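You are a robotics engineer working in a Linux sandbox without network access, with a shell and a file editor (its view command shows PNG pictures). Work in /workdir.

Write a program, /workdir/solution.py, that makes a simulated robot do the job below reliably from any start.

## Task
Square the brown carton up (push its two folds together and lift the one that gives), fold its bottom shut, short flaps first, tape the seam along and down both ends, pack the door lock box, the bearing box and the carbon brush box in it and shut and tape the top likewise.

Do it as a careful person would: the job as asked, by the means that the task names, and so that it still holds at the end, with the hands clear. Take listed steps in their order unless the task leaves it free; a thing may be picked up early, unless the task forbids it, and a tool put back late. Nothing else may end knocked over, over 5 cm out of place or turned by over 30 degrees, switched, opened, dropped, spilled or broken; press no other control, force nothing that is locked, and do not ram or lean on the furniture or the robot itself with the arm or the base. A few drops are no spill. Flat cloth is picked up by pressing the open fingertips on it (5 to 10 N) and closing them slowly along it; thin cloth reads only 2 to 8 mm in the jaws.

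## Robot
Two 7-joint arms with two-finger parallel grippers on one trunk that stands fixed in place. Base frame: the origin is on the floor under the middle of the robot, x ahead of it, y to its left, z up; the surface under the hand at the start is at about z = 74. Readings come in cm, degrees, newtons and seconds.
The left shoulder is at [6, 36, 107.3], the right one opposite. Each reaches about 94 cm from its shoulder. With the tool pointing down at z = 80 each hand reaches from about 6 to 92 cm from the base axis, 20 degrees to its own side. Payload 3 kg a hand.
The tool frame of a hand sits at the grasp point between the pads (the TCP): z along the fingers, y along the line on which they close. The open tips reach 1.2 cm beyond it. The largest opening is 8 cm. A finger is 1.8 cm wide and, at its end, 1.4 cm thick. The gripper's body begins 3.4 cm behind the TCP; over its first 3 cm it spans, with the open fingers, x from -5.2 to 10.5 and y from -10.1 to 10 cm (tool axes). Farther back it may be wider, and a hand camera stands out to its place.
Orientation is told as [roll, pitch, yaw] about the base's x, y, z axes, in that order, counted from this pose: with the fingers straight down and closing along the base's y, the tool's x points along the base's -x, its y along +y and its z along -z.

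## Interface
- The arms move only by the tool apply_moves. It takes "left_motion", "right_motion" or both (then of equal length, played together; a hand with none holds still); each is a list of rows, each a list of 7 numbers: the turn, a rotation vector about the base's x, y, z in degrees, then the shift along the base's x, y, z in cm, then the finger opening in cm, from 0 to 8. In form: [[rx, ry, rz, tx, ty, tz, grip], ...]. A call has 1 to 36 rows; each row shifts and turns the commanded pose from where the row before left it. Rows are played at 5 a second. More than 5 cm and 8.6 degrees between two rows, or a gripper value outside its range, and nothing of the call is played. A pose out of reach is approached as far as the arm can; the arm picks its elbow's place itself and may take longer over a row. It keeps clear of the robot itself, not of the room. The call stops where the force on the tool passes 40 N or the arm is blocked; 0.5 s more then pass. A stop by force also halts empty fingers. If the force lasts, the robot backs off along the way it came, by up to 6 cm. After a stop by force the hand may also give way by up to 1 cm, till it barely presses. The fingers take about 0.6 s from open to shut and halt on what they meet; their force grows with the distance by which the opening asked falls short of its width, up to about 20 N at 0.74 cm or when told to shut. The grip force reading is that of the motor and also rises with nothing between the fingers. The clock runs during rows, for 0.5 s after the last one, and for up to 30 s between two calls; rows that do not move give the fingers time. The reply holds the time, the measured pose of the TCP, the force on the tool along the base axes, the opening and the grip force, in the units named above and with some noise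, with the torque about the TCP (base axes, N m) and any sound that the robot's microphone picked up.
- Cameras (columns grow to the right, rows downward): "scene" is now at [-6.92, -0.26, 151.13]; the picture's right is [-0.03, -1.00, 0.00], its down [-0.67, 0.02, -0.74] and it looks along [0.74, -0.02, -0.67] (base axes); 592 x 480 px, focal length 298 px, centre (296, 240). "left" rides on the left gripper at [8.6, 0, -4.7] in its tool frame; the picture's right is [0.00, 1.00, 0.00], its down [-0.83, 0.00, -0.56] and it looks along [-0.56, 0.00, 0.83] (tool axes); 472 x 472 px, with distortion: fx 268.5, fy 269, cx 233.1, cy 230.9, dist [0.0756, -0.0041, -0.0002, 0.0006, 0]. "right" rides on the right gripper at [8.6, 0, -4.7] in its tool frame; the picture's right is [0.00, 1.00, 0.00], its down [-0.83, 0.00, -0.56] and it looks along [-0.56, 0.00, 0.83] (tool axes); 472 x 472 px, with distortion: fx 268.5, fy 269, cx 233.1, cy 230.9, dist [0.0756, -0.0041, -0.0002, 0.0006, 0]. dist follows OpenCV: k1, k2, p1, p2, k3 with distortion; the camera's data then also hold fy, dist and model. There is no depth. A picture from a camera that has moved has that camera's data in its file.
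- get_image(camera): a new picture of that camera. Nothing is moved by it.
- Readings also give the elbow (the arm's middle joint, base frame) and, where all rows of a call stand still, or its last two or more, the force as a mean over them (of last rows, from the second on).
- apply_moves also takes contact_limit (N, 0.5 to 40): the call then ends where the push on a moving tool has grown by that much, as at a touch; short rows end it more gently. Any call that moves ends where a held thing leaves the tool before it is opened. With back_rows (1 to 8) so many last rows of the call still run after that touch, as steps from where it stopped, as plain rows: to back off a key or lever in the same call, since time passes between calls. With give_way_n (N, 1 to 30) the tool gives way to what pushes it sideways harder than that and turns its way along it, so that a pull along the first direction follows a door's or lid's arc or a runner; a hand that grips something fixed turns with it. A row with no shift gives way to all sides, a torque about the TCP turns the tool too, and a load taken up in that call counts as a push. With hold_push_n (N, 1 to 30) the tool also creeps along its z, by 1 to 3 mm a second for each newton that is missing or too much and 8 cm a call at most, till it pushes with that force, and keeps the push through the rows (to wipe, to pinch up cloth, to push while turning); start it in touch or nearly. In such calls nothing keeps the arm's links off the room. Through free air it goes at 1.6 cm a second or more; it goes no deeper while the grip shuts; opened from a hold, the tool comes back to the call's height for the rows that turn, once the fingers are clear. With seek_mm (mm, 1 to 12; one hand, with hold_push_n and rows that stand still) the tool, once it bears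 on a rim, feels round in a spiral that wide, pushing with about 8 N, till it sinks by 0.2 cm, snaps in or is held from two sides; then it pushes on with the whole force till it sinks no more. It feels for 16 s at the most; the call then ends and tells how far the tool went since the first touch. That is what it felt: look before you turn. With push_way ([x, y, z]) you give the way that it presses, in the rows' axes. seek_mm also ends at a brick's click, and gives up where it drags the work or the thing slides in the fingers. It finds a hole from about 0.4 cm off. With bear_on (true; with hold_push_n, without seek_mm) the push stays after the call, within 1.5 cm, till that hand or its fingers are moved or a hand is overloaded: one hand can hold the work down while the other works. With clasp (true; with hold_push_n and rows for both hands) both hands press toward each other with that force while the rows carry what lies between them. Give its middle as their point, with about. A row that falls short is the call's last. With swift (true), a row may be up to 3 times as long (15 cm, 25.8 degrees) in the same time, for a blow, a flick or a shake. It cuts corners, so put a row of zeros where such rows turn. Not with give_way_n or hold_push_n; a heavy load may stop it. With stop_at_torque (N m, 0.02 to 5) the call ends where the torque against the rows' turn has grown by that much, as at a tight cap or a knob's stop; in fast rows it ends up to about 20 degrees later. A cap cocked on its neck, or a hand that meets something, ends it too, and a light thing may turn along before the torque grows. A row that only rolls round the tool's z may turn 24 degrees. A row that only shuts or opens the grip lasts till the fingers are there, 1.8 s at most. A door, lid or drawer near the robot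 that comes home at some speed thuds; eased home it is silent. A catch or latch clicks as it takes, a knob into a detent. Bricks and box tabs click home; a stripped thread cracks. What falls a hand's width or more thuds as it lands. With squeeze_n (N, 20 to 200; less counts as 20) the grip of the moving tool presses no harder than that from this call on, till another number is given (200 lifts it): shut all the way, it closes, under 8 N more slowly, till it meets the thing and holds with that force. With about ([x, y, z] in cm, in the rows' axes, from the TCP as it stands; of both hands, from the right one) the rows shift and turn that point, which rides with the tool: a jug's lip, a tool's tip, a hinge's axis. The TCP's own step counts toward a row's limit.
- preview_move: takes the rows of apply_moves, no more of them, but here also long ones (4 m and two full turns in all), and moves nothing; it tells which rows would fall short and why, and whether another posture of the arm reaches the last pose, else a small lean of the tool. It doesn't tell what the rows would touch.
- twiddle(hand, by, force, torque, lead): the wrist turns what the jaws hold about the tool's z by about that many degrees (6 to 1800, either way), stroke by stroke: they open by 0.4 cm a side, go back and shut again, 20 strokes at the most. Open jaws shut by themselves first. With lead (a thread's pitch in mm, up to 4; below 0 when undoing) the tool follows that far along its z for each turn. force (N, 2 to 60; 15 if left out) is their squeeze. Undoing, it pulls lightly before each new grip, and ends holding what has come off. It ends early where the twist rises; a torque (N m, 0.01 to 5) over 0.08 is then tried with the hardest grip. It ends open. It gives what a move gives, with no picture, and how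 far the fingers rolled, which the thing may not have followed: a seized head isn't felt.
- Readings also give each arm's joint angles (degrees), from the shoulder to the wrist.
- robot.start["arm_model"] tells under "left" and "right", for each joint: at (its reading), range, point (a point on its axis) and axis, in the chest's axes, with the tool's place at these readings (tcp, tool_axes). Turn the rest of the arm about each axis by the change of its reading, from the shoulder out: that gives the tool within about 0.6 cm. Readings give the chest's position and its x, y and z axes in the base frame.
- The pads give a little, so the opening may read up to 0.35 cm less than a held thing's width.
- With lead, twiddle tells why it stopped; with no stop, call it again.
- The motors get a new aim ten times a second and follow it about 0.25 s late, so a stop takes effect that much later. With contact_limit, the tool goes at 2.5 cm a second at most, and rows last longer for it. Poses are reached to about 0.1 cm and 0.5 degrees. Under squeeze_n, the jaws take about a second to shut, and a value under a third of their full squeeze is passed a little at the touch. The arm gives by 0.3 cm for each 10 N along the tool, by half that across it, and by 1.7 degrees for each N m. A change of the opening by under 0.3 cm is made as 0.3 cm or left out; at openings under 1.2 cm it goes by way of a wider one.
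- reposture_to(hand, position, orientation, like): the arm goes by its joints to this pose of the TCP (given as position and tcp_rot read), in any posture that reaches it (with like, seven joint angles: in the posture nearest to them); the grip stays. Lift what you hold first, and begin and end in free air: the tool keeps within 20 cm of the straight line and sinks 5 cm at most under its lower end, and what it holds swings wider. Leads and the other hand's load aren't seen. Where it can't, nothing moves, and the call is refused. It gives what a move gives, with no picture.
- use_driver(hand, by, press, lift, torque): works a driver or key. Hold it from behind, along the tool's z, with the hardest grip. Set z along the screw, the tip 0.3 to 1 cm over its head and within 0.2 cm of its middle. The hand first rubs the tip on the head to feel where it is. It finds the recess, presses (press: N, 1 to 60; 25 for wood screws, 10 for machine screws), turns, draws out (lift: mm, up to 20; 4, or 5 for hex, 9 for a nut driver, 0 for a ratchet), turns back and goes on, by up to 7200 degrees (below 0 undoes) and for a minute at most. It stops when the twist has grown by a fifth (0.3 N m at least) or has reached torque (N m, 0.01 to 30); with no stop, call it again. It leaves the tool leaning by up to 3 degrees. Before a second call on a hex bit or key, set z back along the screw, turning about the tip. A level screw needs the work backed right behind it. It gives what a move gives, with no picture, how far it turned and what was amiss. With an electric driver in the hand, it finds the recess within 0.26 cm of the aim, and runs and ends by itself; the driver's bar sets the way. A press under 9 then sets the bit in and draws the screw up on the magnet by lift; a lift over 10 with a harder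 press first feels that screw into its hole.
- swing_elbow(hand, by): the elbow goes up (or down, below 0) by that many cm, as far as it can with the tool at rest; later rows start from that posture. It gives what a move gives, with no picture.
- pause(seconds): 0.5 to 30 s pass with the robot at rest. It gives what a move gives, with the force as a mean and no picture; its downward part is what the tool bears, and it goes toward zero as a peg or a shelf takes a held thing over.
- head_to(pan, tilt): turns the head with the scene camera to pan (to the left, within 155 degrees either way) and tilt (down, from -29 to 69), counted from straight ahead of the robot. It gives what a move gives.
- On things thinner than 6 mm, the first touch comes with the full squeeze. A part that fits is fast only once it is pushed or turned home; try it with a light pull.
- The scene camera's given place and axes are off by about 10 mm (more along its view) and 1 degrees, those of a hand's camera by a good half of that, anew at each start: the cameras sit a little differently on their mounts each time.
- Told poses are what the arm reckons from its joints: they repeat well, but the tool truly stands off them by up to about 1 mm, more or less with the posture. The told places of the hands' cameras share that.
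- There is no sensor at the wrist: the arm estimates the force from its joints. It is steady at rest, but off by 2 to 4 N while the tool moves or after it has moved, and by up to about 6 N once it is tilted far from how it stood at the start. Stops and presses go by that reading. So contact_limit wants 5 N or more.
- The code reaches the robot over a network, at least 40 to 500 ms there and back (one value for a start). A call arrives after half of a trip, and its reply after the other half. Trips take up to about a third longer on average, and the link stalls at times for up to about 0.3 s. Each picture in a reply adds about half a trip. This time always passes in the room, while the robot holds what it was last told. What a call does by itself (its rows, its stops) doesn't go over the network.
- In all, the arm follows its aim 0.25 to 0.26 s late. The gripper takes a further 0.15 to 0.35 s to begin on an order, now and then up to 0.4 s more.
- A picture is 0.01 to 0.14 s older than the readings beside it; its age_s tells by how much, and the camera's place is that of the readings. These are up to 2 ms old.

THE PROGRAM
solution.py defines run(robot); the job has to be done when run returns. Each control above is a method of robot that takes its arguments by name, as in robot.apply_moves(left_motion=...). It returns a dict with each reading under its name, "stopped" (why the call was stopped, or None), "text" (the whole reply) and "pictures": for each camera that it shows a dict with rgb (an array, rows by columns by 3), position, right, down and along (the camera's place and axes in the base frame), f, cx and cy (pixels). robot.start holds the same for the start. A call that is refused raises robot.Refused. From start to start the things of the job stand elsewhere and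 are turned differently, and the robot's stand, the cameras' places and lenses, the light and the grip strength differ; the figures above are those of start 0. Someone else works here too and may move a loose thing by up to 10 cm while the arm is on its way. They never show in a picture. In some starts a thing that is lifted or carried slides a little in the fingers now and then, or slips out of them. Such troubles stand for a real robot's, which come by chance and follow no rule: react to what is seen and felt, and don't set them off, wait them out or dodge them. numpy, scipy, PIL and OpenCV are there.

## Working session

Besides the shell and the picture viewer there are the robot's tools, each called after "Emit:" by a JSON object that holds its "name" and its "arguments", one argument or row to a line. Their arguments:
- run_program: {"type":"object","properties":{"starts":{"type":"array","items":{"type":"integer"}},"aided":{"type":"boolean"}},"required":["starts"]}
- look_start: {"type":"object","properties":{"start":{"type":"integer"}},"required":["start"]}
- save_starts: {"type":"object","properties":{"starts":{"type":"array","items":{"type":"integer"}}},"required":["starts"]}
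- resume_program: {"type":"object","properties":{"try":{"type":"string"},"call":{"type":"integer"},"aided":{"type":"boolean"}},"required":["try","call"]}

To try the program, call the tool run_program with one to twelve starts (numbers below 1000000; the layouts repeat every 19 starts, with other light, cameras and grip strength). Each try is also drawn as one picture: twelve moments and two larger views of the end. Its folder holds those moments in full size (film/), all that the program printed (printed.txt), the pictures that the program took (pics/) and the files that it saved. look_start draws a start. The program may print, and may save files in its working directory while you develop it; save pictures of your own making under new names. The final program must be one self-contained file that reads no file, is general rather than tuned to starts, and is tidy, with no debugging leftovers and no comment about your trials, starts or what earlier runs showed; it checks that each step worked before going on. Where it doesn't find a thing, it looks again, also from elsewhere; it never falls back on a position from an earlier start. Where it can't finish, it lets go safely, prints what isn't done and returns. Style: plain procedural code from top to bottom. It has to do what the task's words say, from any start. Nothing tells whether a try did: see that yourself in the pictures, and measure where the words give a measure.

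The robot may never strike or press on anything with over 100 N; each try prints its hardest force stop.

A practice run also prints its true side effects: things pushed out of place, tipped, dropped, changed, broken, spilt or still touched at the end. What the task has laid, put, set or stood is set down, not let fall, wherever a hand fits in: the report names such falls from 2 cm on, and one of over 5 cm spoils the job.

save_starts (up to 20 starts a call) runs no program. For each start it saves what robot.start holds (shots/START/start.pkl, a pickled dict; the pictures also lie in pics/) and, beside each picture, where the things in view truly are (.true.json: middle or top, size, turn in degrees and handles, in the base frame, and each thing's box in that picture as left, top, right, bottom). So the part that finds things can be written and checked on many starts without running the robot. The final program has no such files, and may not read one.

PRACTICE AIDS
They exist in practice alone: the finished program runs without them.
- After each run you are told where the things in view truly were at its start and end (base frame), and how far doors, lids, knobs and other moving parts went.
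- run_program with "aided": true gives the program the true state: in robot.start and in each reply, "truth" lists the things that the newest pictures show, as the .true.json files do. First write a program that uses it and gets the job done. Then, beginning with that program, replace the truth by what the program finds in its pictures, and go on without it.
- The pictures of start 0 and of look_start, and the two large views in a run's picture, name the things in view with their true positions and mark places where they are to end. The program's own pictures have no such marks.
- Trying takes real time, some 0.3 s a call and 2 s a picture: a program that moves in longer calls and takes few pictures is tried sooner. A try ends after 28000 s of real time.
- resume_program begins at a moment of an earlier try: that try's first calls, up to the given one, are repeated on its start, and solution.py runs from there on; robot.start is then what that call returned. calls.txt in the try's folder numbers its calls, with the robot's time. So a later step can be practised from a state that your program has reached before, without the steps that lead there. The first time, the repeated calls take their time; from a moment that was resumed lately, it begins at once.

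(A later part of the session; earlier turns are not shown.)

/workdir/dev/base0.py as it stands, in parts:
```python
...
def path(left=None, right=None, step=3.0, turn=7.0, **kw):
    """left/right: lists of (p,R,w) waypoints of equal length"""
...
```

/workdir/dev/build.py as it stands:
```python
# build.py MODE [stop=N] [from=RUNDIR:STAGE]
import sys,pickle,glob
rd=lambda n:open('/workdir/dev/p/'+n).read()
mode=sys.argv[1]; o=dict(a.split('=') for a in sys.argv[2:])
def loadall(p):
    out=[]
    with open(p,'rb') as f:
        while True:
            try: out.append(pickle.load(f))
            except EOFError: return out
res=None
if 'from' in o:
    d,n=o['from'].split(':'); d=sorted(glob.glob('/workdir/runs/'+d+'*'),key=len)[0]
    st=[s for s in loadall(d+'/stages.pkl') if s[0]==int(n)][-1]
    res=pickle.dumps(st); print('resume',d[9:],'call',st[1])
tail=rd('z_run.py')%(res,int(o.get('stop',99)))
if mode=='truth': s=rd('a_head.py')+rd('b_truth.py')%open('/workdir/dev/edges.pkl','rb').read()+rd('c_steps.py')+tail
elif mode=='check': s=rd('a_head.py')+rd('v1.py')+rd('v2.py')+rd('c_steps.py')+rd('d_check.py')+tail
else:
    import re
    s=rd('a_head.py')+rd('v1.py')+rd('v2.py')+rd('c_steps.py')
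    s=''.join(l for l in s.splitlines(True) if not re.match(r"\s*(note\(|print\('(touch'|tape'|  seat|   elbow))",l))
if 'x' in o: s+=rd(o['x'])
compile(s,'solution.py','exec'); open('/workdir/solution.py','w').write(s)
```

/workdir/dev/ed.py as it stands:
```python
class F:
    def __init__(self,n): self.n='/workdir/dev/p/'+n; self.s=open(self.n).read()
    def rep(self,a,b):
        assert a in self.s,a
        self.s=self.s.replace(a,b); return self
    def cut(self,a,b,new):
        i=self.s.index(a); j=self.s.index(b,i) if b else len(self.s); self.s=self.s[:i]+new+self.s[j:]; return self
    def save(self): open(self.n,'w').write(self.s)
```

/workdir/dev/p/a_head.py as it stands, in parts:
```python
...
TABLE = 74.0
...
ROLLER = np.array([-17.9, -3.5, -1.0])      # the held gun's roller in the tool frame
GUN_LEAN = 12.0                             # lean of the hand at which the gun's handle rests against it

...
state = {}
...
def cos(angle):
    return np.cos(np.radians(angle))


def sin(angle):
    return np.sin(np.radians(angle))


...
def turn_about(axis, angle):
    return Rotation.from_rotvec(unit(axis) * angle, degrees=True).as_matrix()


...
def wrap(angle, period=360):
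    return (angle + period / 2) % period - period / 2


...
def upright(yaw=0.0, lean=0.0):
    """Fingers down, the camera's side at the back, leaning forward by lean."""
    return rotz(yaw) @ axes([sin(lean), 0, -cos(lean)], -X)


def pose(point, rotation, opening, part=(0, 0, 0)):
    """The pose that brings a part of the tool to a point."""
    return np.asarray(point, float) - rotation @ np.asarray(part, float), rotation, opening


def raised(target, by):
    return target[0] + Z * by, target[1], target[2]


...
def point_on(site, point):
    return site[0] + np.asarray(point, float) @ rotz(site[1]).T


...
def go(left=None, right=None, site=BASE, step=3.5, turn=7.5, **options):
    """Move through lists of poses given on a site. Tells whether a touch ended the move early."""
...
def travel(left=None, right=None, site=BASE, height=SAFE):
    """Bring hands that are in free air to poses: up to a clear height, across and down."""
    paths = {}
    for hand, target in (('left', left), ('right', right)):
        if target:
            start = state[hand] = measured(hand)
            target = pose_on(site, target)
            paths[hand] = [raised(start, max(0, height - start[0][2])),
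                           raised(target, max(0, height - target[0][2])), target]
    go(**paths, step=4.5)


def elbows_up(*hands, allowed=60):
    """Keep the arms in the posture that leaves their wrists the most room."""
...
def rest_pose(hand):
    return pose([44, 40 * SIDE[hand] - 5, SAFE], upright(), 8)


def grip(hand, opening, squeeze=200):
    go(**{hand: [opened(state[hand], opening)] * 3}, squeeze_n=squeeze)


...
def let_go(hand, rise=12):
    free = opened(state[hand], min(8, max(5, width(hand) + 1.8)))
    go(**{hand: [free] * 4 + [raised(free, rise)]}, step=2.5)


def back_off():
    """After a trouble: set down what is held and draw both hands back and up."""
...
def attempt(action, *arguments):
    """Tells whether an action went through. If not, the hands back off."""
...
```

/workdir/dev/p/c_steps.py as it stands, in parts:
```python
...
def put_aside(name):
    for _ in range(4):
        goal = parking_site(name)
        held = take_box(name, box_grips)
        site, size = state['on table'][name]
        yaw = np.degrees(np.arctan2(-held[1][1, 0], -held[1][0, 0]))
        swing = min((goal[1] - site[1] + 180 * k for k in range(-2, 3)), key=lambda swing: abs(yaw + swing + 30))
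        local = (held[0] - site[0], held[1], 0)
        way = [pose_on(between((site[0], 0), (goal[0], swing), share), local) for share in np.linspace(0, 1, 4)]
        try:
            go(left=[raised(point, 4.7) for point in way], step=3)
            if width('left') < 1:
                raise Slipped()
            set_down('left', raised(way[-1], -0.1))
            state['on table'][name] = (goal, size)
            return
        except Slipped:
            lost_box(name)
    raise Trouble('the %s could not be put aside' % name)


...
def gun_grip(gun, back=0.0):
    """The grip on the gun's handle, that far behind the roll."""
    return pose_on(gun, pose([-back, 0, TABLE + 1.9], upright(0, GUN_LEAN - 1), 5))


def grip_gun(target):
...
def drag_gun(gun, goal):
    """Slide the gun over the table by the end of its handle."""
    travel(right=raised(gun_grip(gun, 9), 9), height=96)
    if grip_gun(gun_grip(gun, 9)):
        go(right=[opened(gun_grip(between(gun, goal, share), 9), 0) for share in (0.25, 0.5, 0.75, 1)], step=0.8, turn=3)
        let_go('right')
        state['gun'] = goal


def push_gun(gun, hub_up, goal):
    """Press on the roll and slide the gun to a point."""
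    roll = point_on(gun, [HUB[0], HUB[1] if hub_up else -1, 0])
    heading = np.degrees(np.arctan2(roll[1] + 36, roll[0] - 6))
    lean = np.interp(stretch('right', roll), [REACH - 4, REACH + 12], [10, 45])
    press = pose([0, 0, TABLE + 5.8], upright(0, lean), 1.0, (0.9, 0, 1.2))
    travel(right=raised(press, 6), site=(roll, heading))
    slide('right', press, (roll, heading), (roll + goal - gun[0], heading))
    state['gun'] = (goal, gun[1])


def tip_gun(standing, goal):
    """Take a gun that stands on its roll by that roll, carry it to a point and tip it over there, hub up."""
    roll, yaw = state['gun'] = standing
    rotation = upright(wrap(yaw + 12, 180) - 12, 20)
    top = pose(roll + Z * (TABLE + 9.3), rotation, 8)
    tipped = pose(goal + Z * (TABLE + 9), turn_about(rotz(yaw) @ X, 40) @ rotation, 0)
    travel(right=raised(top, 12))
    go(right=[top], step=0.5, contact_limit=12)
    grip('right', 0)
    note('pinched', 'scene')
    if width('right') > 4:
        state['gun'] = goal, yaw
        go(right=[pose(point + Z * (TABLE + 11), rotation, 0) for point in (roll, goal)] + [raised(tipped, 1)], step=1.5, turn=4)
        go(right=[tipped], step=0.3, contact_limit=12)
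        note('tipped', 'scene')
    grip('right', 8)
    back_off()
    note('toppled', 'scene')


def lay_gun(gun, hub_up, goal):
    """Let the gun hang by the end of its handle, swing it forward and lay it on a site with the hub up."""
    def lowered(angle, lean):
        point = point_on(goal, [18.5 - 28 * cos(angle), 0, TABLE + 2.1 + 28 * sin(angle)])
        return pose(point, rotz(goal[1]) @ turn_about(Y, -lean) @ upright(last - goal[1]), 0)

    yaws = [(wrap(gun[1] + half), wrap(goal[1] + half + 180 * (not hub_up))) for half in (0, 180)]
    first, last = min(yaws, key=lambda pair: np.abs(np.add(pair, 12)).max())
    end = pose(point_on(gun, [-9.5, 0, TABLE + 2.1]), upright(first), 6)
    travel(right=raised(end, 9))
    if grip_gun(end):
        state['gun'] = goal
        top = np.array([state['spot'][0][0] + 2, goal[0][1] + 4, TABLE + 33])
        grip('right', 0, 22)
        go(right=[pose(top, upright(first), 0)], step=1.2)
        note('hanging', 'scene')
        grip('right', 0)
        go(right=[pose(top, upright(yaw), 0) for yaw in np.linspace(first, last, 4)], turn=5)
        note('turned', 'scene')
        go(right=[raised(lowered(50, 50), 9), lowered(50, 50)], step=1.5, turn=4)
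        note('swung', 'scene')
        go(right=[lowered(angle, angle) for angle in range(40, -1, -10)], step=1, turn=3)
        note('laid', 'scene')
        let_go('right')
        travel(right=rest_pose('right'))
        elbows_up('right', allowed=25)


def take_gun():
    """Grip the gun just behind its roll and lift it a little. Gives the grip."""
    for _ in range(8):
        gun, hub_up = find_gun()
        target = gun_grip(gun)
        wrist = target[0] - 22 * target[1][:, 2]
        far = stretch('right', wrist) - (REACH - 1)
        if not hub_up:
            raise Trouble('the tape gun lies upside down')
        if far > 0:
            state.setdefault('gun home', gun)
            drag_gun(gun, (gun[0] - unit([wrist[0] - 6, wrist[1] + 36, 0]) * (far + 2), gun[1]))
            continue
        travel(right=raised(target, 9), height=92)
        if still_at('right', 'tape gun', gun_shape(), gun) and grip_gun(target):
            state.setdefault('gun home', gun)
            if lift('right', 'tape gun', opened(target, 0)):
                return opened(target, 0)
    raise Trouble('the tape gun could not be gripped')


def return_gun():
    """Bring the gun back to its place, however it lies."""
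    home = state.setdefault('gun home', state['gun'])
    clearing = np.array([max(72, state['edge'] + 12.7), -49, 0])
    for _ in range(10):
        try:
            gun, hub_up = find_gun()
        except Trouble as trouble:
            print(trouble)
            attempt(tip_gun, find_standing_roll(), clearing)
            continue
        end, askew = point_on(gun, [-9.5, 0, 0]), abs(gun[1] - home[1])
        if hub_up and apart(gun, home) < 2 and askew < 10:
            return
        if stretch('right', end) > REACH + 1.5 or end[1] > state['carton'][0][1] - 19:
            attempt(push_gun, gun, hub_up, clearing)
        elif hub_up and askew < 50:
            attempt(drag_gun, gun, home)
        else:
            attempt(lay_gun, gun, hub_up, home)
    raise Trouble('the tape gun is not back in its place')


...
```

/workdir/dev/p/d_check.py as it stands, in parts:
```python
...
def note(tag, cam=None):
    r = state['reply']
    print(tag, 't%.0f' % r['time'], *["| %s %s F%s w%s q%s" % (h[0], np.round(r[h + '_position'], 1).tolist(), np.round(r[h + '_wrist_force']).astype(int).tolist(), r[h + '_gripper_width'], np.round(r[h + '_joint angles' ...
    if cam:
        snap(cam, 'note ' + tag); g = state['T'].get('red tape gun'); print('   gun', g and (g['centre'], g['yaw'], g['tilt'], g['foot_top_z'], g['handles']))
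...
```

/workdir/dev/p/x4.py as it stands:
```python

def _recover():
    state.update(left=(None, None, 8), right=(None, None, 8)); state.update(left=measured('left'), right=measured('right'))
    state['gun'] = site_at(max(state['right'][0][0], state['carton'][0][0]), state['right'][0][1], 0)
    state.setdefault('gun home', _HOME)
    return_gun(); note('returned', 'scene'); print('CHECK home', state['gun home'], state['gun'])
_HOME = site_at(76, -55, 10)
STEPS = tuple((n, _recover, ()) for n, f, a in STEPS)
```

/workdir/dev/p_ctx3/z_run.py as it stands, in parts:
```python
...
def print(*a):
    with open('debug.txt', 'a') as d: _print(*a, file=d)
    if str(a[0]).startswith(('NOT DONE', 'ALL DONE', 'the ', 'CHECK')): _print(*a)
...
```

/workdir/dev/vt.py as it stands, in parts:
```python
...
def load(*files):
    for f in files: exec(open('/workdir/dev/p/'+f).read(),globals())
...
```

```bash
cd /workdir/dev; r=054_start101; awk '/toppled/{p=1} p' ../runs/$r/debug.txt | awk '/see/{ if ($0 ~ /share 0.[0-5]/) next} {print}' | sed 's/| l [^|]*|/|/' | cut -c1-190 | head -40;  python - <<'E'
import pickle
s=pickle.load(open('/workdir/shots/0/start.pkl','rb'))
print([ (j['range']) for j in s['arm_model']['right']['joints']] if 'joints' in s['arm_model']['right'] else s['arm_model']['right'])
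E
```

```text
toppled t902 | r [72.3, -46.9, 95.0] F[0, 1, -2] w7.96 q[52, 43, -62, 120, -1, 12, -6] 
   gun ([78.2, -47.3, 76.9], -180.0, 0, [74.0, 79.8], [[87.5, -45.6, 76.9]])
      c27 apply t904.1 | r [66.8, -49.7, 104.5] F[-1, 0, 0] w7.96  
  see find tape gun [ 81.5 -45.7] -180.1 share 0.84 [] moved [7.6 3.3] ERR [-0.15 -0.1 ] -0.1 
  see find tape gun [ 82.7 -45.6] -180.3 share 0.74 [] moved [8.7 3.4] ERR [0.99 0.01] -0.3 
      c29 apply t907.5 | r [75.0, -48.5, 87.1] F[-1, 2, 2] w0.96  
      c30 apply t908.7 | r [75.0, -48.6, 82.1] F[-2, 0, 2] w0.96  
      c31 apply t910.8 | r [74.9, -48.6, 81.2] F[-3, 0, 3] w0.96  stopped in row 8 (right hand): the force on the tool changed by as much as was asked; the commanded pose now lies on the row
      c32 apply t913.2 | r [67.9, -51.7, 81.2] F[4, 1, 10] w0.99  
      c33 apply t914.4 | r [67.6, -51.8, 85.6] F[-1, -2, 0] w0.96  
      c34 apply t916.1 | r [66.6, -49.5, 104.5] F[-1, 1, 0] w7.96  
  see find tape gun [ 74.3 -48.8] 180.2 share 0.89 [] moved [0.4 0.2] ERR [-0.26 -0.17] 0.2 
  see find tape gun [ 85.2 -48.8] 360.2 share 0.84 [] moved [11.3  0.2] ERR [10.6  -0.18] 0.2 
      c36 apply t919.2 | r [82.4, -48.8, 107.8] F[2, -1, 2] w5.95  
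a hand fell 23 cm short of its aim
      c37 apply t921.5 | r [67.0, -49.3, 104.6] F[-2, 0, 1] w7.96  
  see find tape gun [ 74.4 -48.8] -179.8 share 0.91 [] moved [ 0. -0.] ERR [-0.22 -0.18] 0.2 
  see find tape gun [ 85.1 -48.8] -360.2 share 0.79 [] moved [10.7 -0.1] ERR [10.48 -0.23] -0.2 
      c39 apply t924.8 | r [82.4, -48.8, 108.0] F[0, 0, 1] w5.95  
a hand fell 23 cm short of its aim
      c40 apply t927.0 | r [67.1, -49.3, 104.4] F[0, -1, 1] w7.96  
  see find tape gun [ 74.4 -48.8] -179.9 share 0.91 [] moved [-0.  0.] ERR [-0.24 -0.17] 0.1 
  see find tape gun [ 85.2 -48.8] -360.1 share 0.83 [] moved [10.8 -0. ] ERR [10.56 -0.22] -0.1 
      c42 apply t930.2 | r [82.4, -48.8, 108.0] F[0, 1, 1] w5.95  
a hand fell 23 cm short of its aim
      c43 apply t932.7 | r [67.0, -49.3, 104.4] F[-1, 0, -1] w7.96  
  see find tape gun [ 74.4 -48.8] -179.8 share 0.91 [] moved [0. 0.] ERR [-0.24 -0.16] 0.2 
  see find tape gun [ 85.1 -48.8] -0.4 share 0.82 [] moved [10.8 -0.1] ERR [10.52 -0.23] -0.4 
      c45 apply t936.0 | r [82.3, -48.8, 108.0] F[0, 1, 0] w5.95  
a hand fell 23 cm short of its aim
      c46 apply t938.6 | r [67.0, -49.3, 104.4] F[0, 0, 1] w7.96  
  see find tape gun [ 74.3 -48.8] -179.9 share 0.91 [] moved [-0. -0.] ERR [-0.25 -0.18] 0.1 
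  see find tape gun [ 85.1 -48.9] -360.4 share 0.82 [] moved [10.7 -0.1] ERR [10.48 -0.26] -0.4 
      c48 apply t941.5 | r [82.4, -48.8, 108.1] F[1, 1, -1] w5.95  
a hand fell 23 cm short of its aim
      c49 apply t943.8 | r [67.1, -49.3, 104.4] F[0, 1, 1] w7.96  
  see find tape gun [ 74.3 -48.8] -179.9 share 0.91 [] moved [-0.  0.] ERR [-0.27 -0.16] 0.1 
  see find tape gun [ 85.2 -48.8] -0.2 share 0.83 [] moved [10.8 -0. ] ERR [10.55 -0.22] -0.2 
      c51 apply t946.7 | r [82.4, -48.8, 108.0] F[0, 0, 0] w5.95  
a hand fell 23 cm short of its aim
{'at': [1.49, -4.71, 0.05, 129.24, -0.02, 55.47, 1.55], 'range': [[-164.0, 164.0], [-99.0, 99.0], [-164.0, 164.0], [6.0, 174.0], [-164.0, 164.0], [-33.0, 179.0], [-209.0, 119.0]], 'point': [[6.0, -36.0, 0.0], [6.0, -36.0, 0.0], [3.41, -36.07, 31.49], [11.63, -35.85, 32.17], [47.93, -34.87, 17.2], [47.93, -34.87, 17.2], [56.72, -34.64, 6.5]], 'axis': [[0.0, 0.0, 1.0], [-0.026, 0.9997, 0.0], [-0.082, -0.0021, 0.9966], [-0.0269, 0.9996, -0.0001], [0.8235, 0.0221, -0.5668], [-0.0271, 0.9996, -0.0004], [0.0, -0.0004, -1.0]], 'slides': [False, False, False, False, False, False, False], 'tcp': [56.72, -34.64, -3.5], 'tool_axes': [[-1.0, 0.0, 0.0], [0.0, 1.0, -0.0004], [0.0, -0.0004, -1.0]]}
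```

```bash
cd /workdir/dev; cat > /tmp/e1.py <<'E'
import sys; sys.path.insert(0,'/workdir/dev')
from ed import F
f=F('a_head.py')
f.rep("GUN_LEAN = 12.0 ","MID_YAW = 33.0                              # tool yaw in the middle of the wrist's range\nGUN_LEAN = 12.0 ")
f.rep('''def pose(point,''','''def yaw_of(rotation):
    """A tool's yaw, counted within the range that the wrist turns through."""
    return wrap(np.degrees(np.arctan2(-rotation[0, 1], rotation[1, 1])) - MID_YAW) + MID_YAW


def pose(point,''')
f.rep('''            paths[hand] = [raised(start, max(0, height - start[0][2])),
                           raised(target, max(0, height - target[0][2])), target]
''','''            high, yaws = raised(start, max(0, height - start[0][2])), (yaw_of(start[1]), yaw_of(target[1]))
            unwound = pose(high[0], upright(np.mean(yaws)), high[2]) if np.ptp(yaws) > 170 else high
            paths[hand] = [high, unwound, raised(target, max(0, height - target[0][2])), target]
''').save()
f=F('c_steps.py')
f.rep('''        yaw = np.degrees(np.arctan2(-held[1][1, 0], -held[1][0, 0]))
        swing = min((goal[1] - site[1] + 180 * k for k in range(-2, 3)), key=lambda swing: abs(yaw + swing + 30))
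''','''        swing = wrap(goal[1] - site[1] + yaw_of(held[1]) + 30, 180) - yaw_of(held[1]) - 30
''')
f.cut('def lay_gun(','def take_gun(','''def lay_gun(gun, hub_up, goal):
    """Let the gun hang by the end of its handle, swing it forward and lay it at a point with the hub up."""
    def lowered(angle):
        point = goal + [18.5 - 28 * cos(angle), 0, TABLE + 2.1 + 28 * sin(angle)]
        return pose(point, turn_about(Y, -angle) @ upright(last), 0)

    yaws = [(yaw_of(upright(gun[1] + half)), half if hub_up else 180 - half) for half in (0, 180)]
    first, last = min(yaws, key=lambda pair: np.abs(np.subtract(pair, MID_YAW)).max())
    end = pose(point_on(gun, [-9.5, 0, TABLE + 2.1]), upright(first), 6)
    travel(right=raised(end, 9))
    if grip_gun(end):
        state['gun'] = goal, 0.0
        top = np.array([state['spot'][0][0] + 2, goal[1] + 4, TABLE + 33])
        grip('right', 0, 22)
        go(right=[pose(top, upright(first), 0)], step=1.2)
        note('hanging', 'scene')
        grip('right', 0)
        go(right=[pose(top, upright(yaw), 0) for yaw in np.linspace(first, last, 4)], turn=5)
        note('turned', 'scene')
        go(right=[raised(lowered(50), 9), lowered(50)], step=1.5, turn=4)
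        note('swung', 'scene')
        go(right=[lowered(angle) for angle in range(40, -1, -10)], step=1, turn=3)
        note('laid', 'scene')
        let_go('right')
        travel(right=rest_pose('right'))
        elbows_up('right', allowed=25)


''')
f.rep("attempt(lay_gun, gun, hub_up, home)","attempt(lay_gun, gun, hub_up, home[0])")
f.rep('''    back_off()
    note('toppled', 'scene')
''','''    back_off()
    note('toppled', 'scene')
    travel(right=rest_pose('right'))
    elbows_up('right', allowed=25)
''').save()
E
python /tmp/e1.py; python build.py check x=x4.py
```

```text
(no output)
```

Emit:
{"name": "resume_program", "arguments": {
  "try": "048_start101",
  "call": 411,
  "aided": true
}}

```text
start 101: the program ran to its end; ended at 976 s after 60 calls; force stops 0; side effects: none; picture: runs/056_start101/film.png
truly, at the start (base frame, cm): brown carton middle [78.5, -23.9, 74.2], turned -103.0 degrees; door lock box middle [70.8, 2.7, 76.0], turned -47.0 degrees; brown carton inside top [74.2, -22.9, 81.3], turned -103.0 degrees; bearing box middle [84.4, -1.2, 75.0], turned -13.0 degrees; carbon brush box middle [73.6, 17.4, 75.3], turned -16.0 degrees; brown carton back bottom flap middle [66.9, -35.6, 75.1], turned to 0.0 degrees (shut 90.0, open 0.0); brown carton right bottom flap middle [66.6, -38.6, 74.4], turned to -0.0 degrees (shut 90.0, open 0.0); brown carton front bottom flap middle [70.1, -22.0, 74.2], turned to 0.0 degrees (shut 90.0, open 0.0); brown carton left bottom flap middle [71.1, -19.1, 74.8], turned to 0.0 degrees (shut 90.0, open 0.0); brown carton back wall middle [75.3, -37.5, 75.1], turned to 178.0 degrees (shut 90.0, open 0.0); brown carton left wall middle [79.2, -21.0, 74.8], turned to 2.0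 degrees (shut 90.0, open 0.0)
truly, at the end (base frame, cm): brown carton middle [69.2, 1.4, 79.2], turned -1.0 degrees; door lock box middle [69.4, -4.6, 79.0], turned 89.0 degrees; red tape gun middle [71.1, -50.7, 76.9], turned -179.0 degrees
truly, parts that move: brown carton back bottom flap turns from 90 (shut) to 0 (open) degrees: 0 at the start, 0 to 0 on the way, 0 at the end; brown carton right bottom flap turns from 90 (shut) to 0 (open) degrees: -0 at the start, -0 to 89.7 on the way, 89.7 at the end; brown carton front bottom flap turns from 90 (shut) to 0 (open) degrees: 0 at the start, 0 to 90 on the way, 90 at the end; brown carton left bottom flap turns from 90 (shut) to 0 (open) degrees: 0 at the start, 0 to 89.7 on the way, 89.7 at the end; brown carton back wall turns from 90 (shut) to 0 (open) degrees: 178 at the start, 91.7 to 178 on the way, 91.7 at the end; brown carton left wall turns from 90 (shut) to 0 (open) degrees: 2 at the start, 2 to 88.3 on the way, 88.3 at the end; brown carton back top flap turns from 90 (shut) to 0 (open) degrees: 50.5 at the start, 50.5 to 50.5 on the way, 50.5 at the end; brown carton right top flap turns from 90 (shut) to 0 (open) degrees: 88.1 at the start, 88.1 to 88.1 on the way, 88.1 at the end
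the tape gun is not to be seen
NOT DONE: recover - Trouble('the tape gun is not back in its place') | line ['_recover:1471', 'return_gun:1187']
```

```bash
cd /workdir/dev; r=056_start101; awk '/toppled/{p=1} p' ../runs/$r/debug.txt | awk '/see/{ if ($0 ~ /share 0.[0-5]/) next} {print}' | sed 's/| l [^|]*|/|/' | cut -c1-190 | sed -n 10,24p; grep "^trouble" ../runs/$r/debug.txt | cut -c1-250; cat kin.py | head -40
```

```text
      c32 apply t921.0 | r [76.0, -47.7, 82.2] F[-1, 0, 0] w1.01  
      c33 apply t923.2 | r [76.0, -47.8, 81.2] F[0, -1, 0] w1.01  stopped in row 8 (right hand): the force on the tool changed by as much as was asked; the commanded pose now lies on the row
      c34 apply t925.6 | r [67.9, -51.9, 81.2] F[3, 2, 10] w1.01  
      c35 apply t926.8 | r [67.6, -52.0, 85.6] F[1, -1, 1] w1.01  
      c36 apply t928.7 | r [66.7, -49.6, 104.5] F[-1, 2, 1] w8.01  
  see find tape gun [ 74.4 -49. ] -179.5 share 0.90 [] moved [0.4 0. ] ERR [-0.21 -0.09] -0.5 
  see find tape gun [ 85.2 -49. ] -0.2 share 0.81 [] moved [11.3 -0. ] ERR [10.61 -0.13] -1.2 
      c38 apply t932.1 | r [82.4, -49.0, 108.0] F[1, 0, -1] w6.01  
a hand fell 23 cm short of its aim
      c39 apply t934.5 | r [67.0, -49.5, 104.6] F[1, 0, 2] w8.01  
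  see find tape gun [ 74.3 -49. ] -179.5 share 0.90 [] moved [-0.1  0. ] ERR [-0.27 -0.08] -0.5 
  see find tape gun [ 85.1 -49. ] -360.1 share 0.81 [] moved [10.8 -0. ] ERR [10.55 -0.1 ] -1.1 
      c41 apply t938.1 | r [82.4, -49.0, 107.9] F[0, 0, 2] w6.01  
a hand fell 23 cm short of its aim
      c42 apply t940.5 | r [67.0, -49.5, 104.5] F[0, -1, 3] w8.01  
trouble t976 | l [44.0, 35.0, 108.0] F[0, 1, 1] w7.98 q[35, -35, -30, 146, -19, 66, 18] | r [82.4, -49.0, 107.9] F[-1, 0, 1] w6.01 q[-12, 58, 7, 28, -6, 95, -8] 
import numpy as np, pickle
from scipy.spatial.transform import Rotation as Rot
_m = pickle.load(open('/workdir/shots/0/start.pkl','rb'))['arm_model']
CH = np.array([0,0,107.3])
def rod(a,t):
    K=np.array([[0,-a[2],a[1]],[a[2],0,-a[0]],[-a[1],a[0],0]])
    return np.eye(3)+np.sin(t)*K+(1-np.cos(t))*K@K
def fk(h,q,full=False):
    m=_m[h]; R=np.eye(3); t=np.zeros(3); P=[];A=[]
    for i in range(7):
        a=np.array(m['axis'][i]);a=a/np.linalg.norm(a);p=np.array(m['point'][i])
        P.append(R@p+t+CH);A.append(R@a)
        Ri=rod(a,np.radians(q[i]-m['at'][i]))
        t=t+R@(p-Ri@p);R=R@Ri
    tcp=R@np.array(m['tcp'])+t+CH; T=R@np.array(m['tool_axes']).T
    return (tcp,T,np.array(P),np.array(A)) if full else (tcp,T)
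def ik(h,p,R,q0=None,it=100,rest=None):
    m=_m[h];lo,hi=np.array(m['range']).T
    q=np.array(m['at'] if q0 is None else q0,float)
    for k in range(it):
        tcp,T,P,A=fk(h,q,True)
        e=np.r_[(p-tcp)/20,Rot.from_matrix(R@T.T).as_rotvec()]
        if np.linalg.norm(e)<1e-3: break
        J=np.vstack([np.cross(A,tcp-P).T/20,A.T])
        mid=(lo+hi)/2; w=np.clip(np.minimum(q-lo,hi-q)/25,0.05,1)
        Jw=J*w
        dq=w*(Jw.T@np.linalg.solve(Jw@Jw.T+2e-3*np.eye(6),e))
        dq=np.degrees(dq);dq*=min(1,12/np.abs(dq).max())
        q=np.clip(q+dq,lo+1,hi-1)
    tcp,T=fk(h,q)
    return q,np.linalg.norm(p-tcp),np.degrees(np.linalg.norm(Rot.from_matrix(R@T.T).as_rotvec()))
```

```bash
cd /workdir/dev; cat > /tmp/e1.py <<'E'
import sys; sys.path.insert(0,'/workdir/dev')
from ed import F
f=F('c_steps.py')
f.rep("    travel(right=raised(end, 9))\n","    travel(right=raised(end, 9), height=92)\n")
f.rep("    travel(right=raised(gun_grip(gun, 9), 9), height=96)\n","    travel(right=raised(gun_grip(gun, 9), 9), height=92)\n")
f.rep("site=(roll, heading))\n    slide","site=(roll, heading), height=98)\n    slide")
f.rep("    travel(right=raised(top, 12))\n","    travel(right=raised(top, 12), height=100)\n").save()
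E
python /tmp/e1.py; python build.py check x=x4.py
```

```text
(no output)
```

Emit:
{"name": "resume_program", "arguments": {
  "try": "048_start101",
  "call": 411,
  "aided": true
}}

```text
start 101: the program ran to its end; ended at 988 s after 59 calls; force stops 0; side effects: none; picture: runs/057_start101/film.png
truly, at the start (base frame, cm): brown carton middle [78.5, -23.9, 74.2], turned -103.0 degrees; door lock box middle [70.8, 2.7, 76.0], turned -47.0 degrees; brown carton inside top [74.2, -22.9, 81.3], turned -103.0 degrees; bearing box middle [84.4, -1.2, 75.0], turned -13.0 degrees; carbon brush box middle [73.6, 17.4, 75.3], turned -16.0 degrees; brown carton back bottom flap middle [66.9, -35.6, 75.1], turned to 0.0 degrees (shut 90.0, open 0.0); brown carton right bottom flap middle [66.6, -38.6, 74.4], turned to -0.0 degrees (shut 90.0, open 0.0); brown carton front bottom flap middle [70.1, -22.0, 74.2], turned to 0.0 degrees (shut 90.0, open 0.0); brown carton left bottom flap middle [71.1, -19.1, 74.8], turned to 0.0 degrees (shut 90.0, open 0.0); brown carton back wall middle [75.3, -37.5, 75.1], turned to 178.0 degrees (shut 90.0, open 0.0); brown carton left wall middle [79.2, -21.0, 74.8], turned to 2.0 degrees (shut 90.0, open 0.0)
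truly, at the end (base frame, cm): brown carton middle [69.2, 1.4, 79.2], turned -1.0 degrees; door lock box middle [69.4, -4.6, 79.0], turned 89.0 degrees
truly, parts that move: brown carton back bottom flap turns from 90 (shut) to 0 (open) degrees: 0 at the start, 0 to 0 on the way, 0 at the end; brown carton right bottom flap turns from 90 (shut) to 0 (open) degrees: -0 at the start, -0 to 89.7 on the way, 89.7 at the end; brown carton front bottom flap turns from 90 (shut) to 0 (open) degrees: 0 at the start, 0 to 90 on the way, 90 at the end; brown carton left bottom flap turns from 90 (shut) to 0 (open) degrees: 0 at the start, 0 to 89.7 on the way, 89.7 at the end; brown carton back wall turns from 90 (shut) to 0 (open) degrees: 178 at the start, 91.7 to 178 on the way, 91.7 at the end; brown carton left wall turns from 90 (shut) to 0 (open) degrees: 2 at the start, 2 to 88.3 on the way, 88.3 at the end; brown carton back top flap turns from 90 (shut) to 0 (open) degrees: 50.5 at the start, 50.5 to 50.5 on the way, 50.5 at the end; brown carton right top flap turns from 90 (shut) to 0 (open) degrees: 88.1 at the start, 88.1 to 88.1 on the way, 88.1 at the end
the tape gun is not to be seen
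CHECK home (array([ 88.97714388, -57.49307072,   0.        ]), 3.01194073724497) (array([ 89.1901002 , -57.68327522,   0.        ]), -0.47811602001652886)
ALL DONE 988.0
```

```bash
cd /workdir/dev; rm -rf p_ctx4; cp -r p p_ctx4; python build.py check
```

```text
(no output)
```

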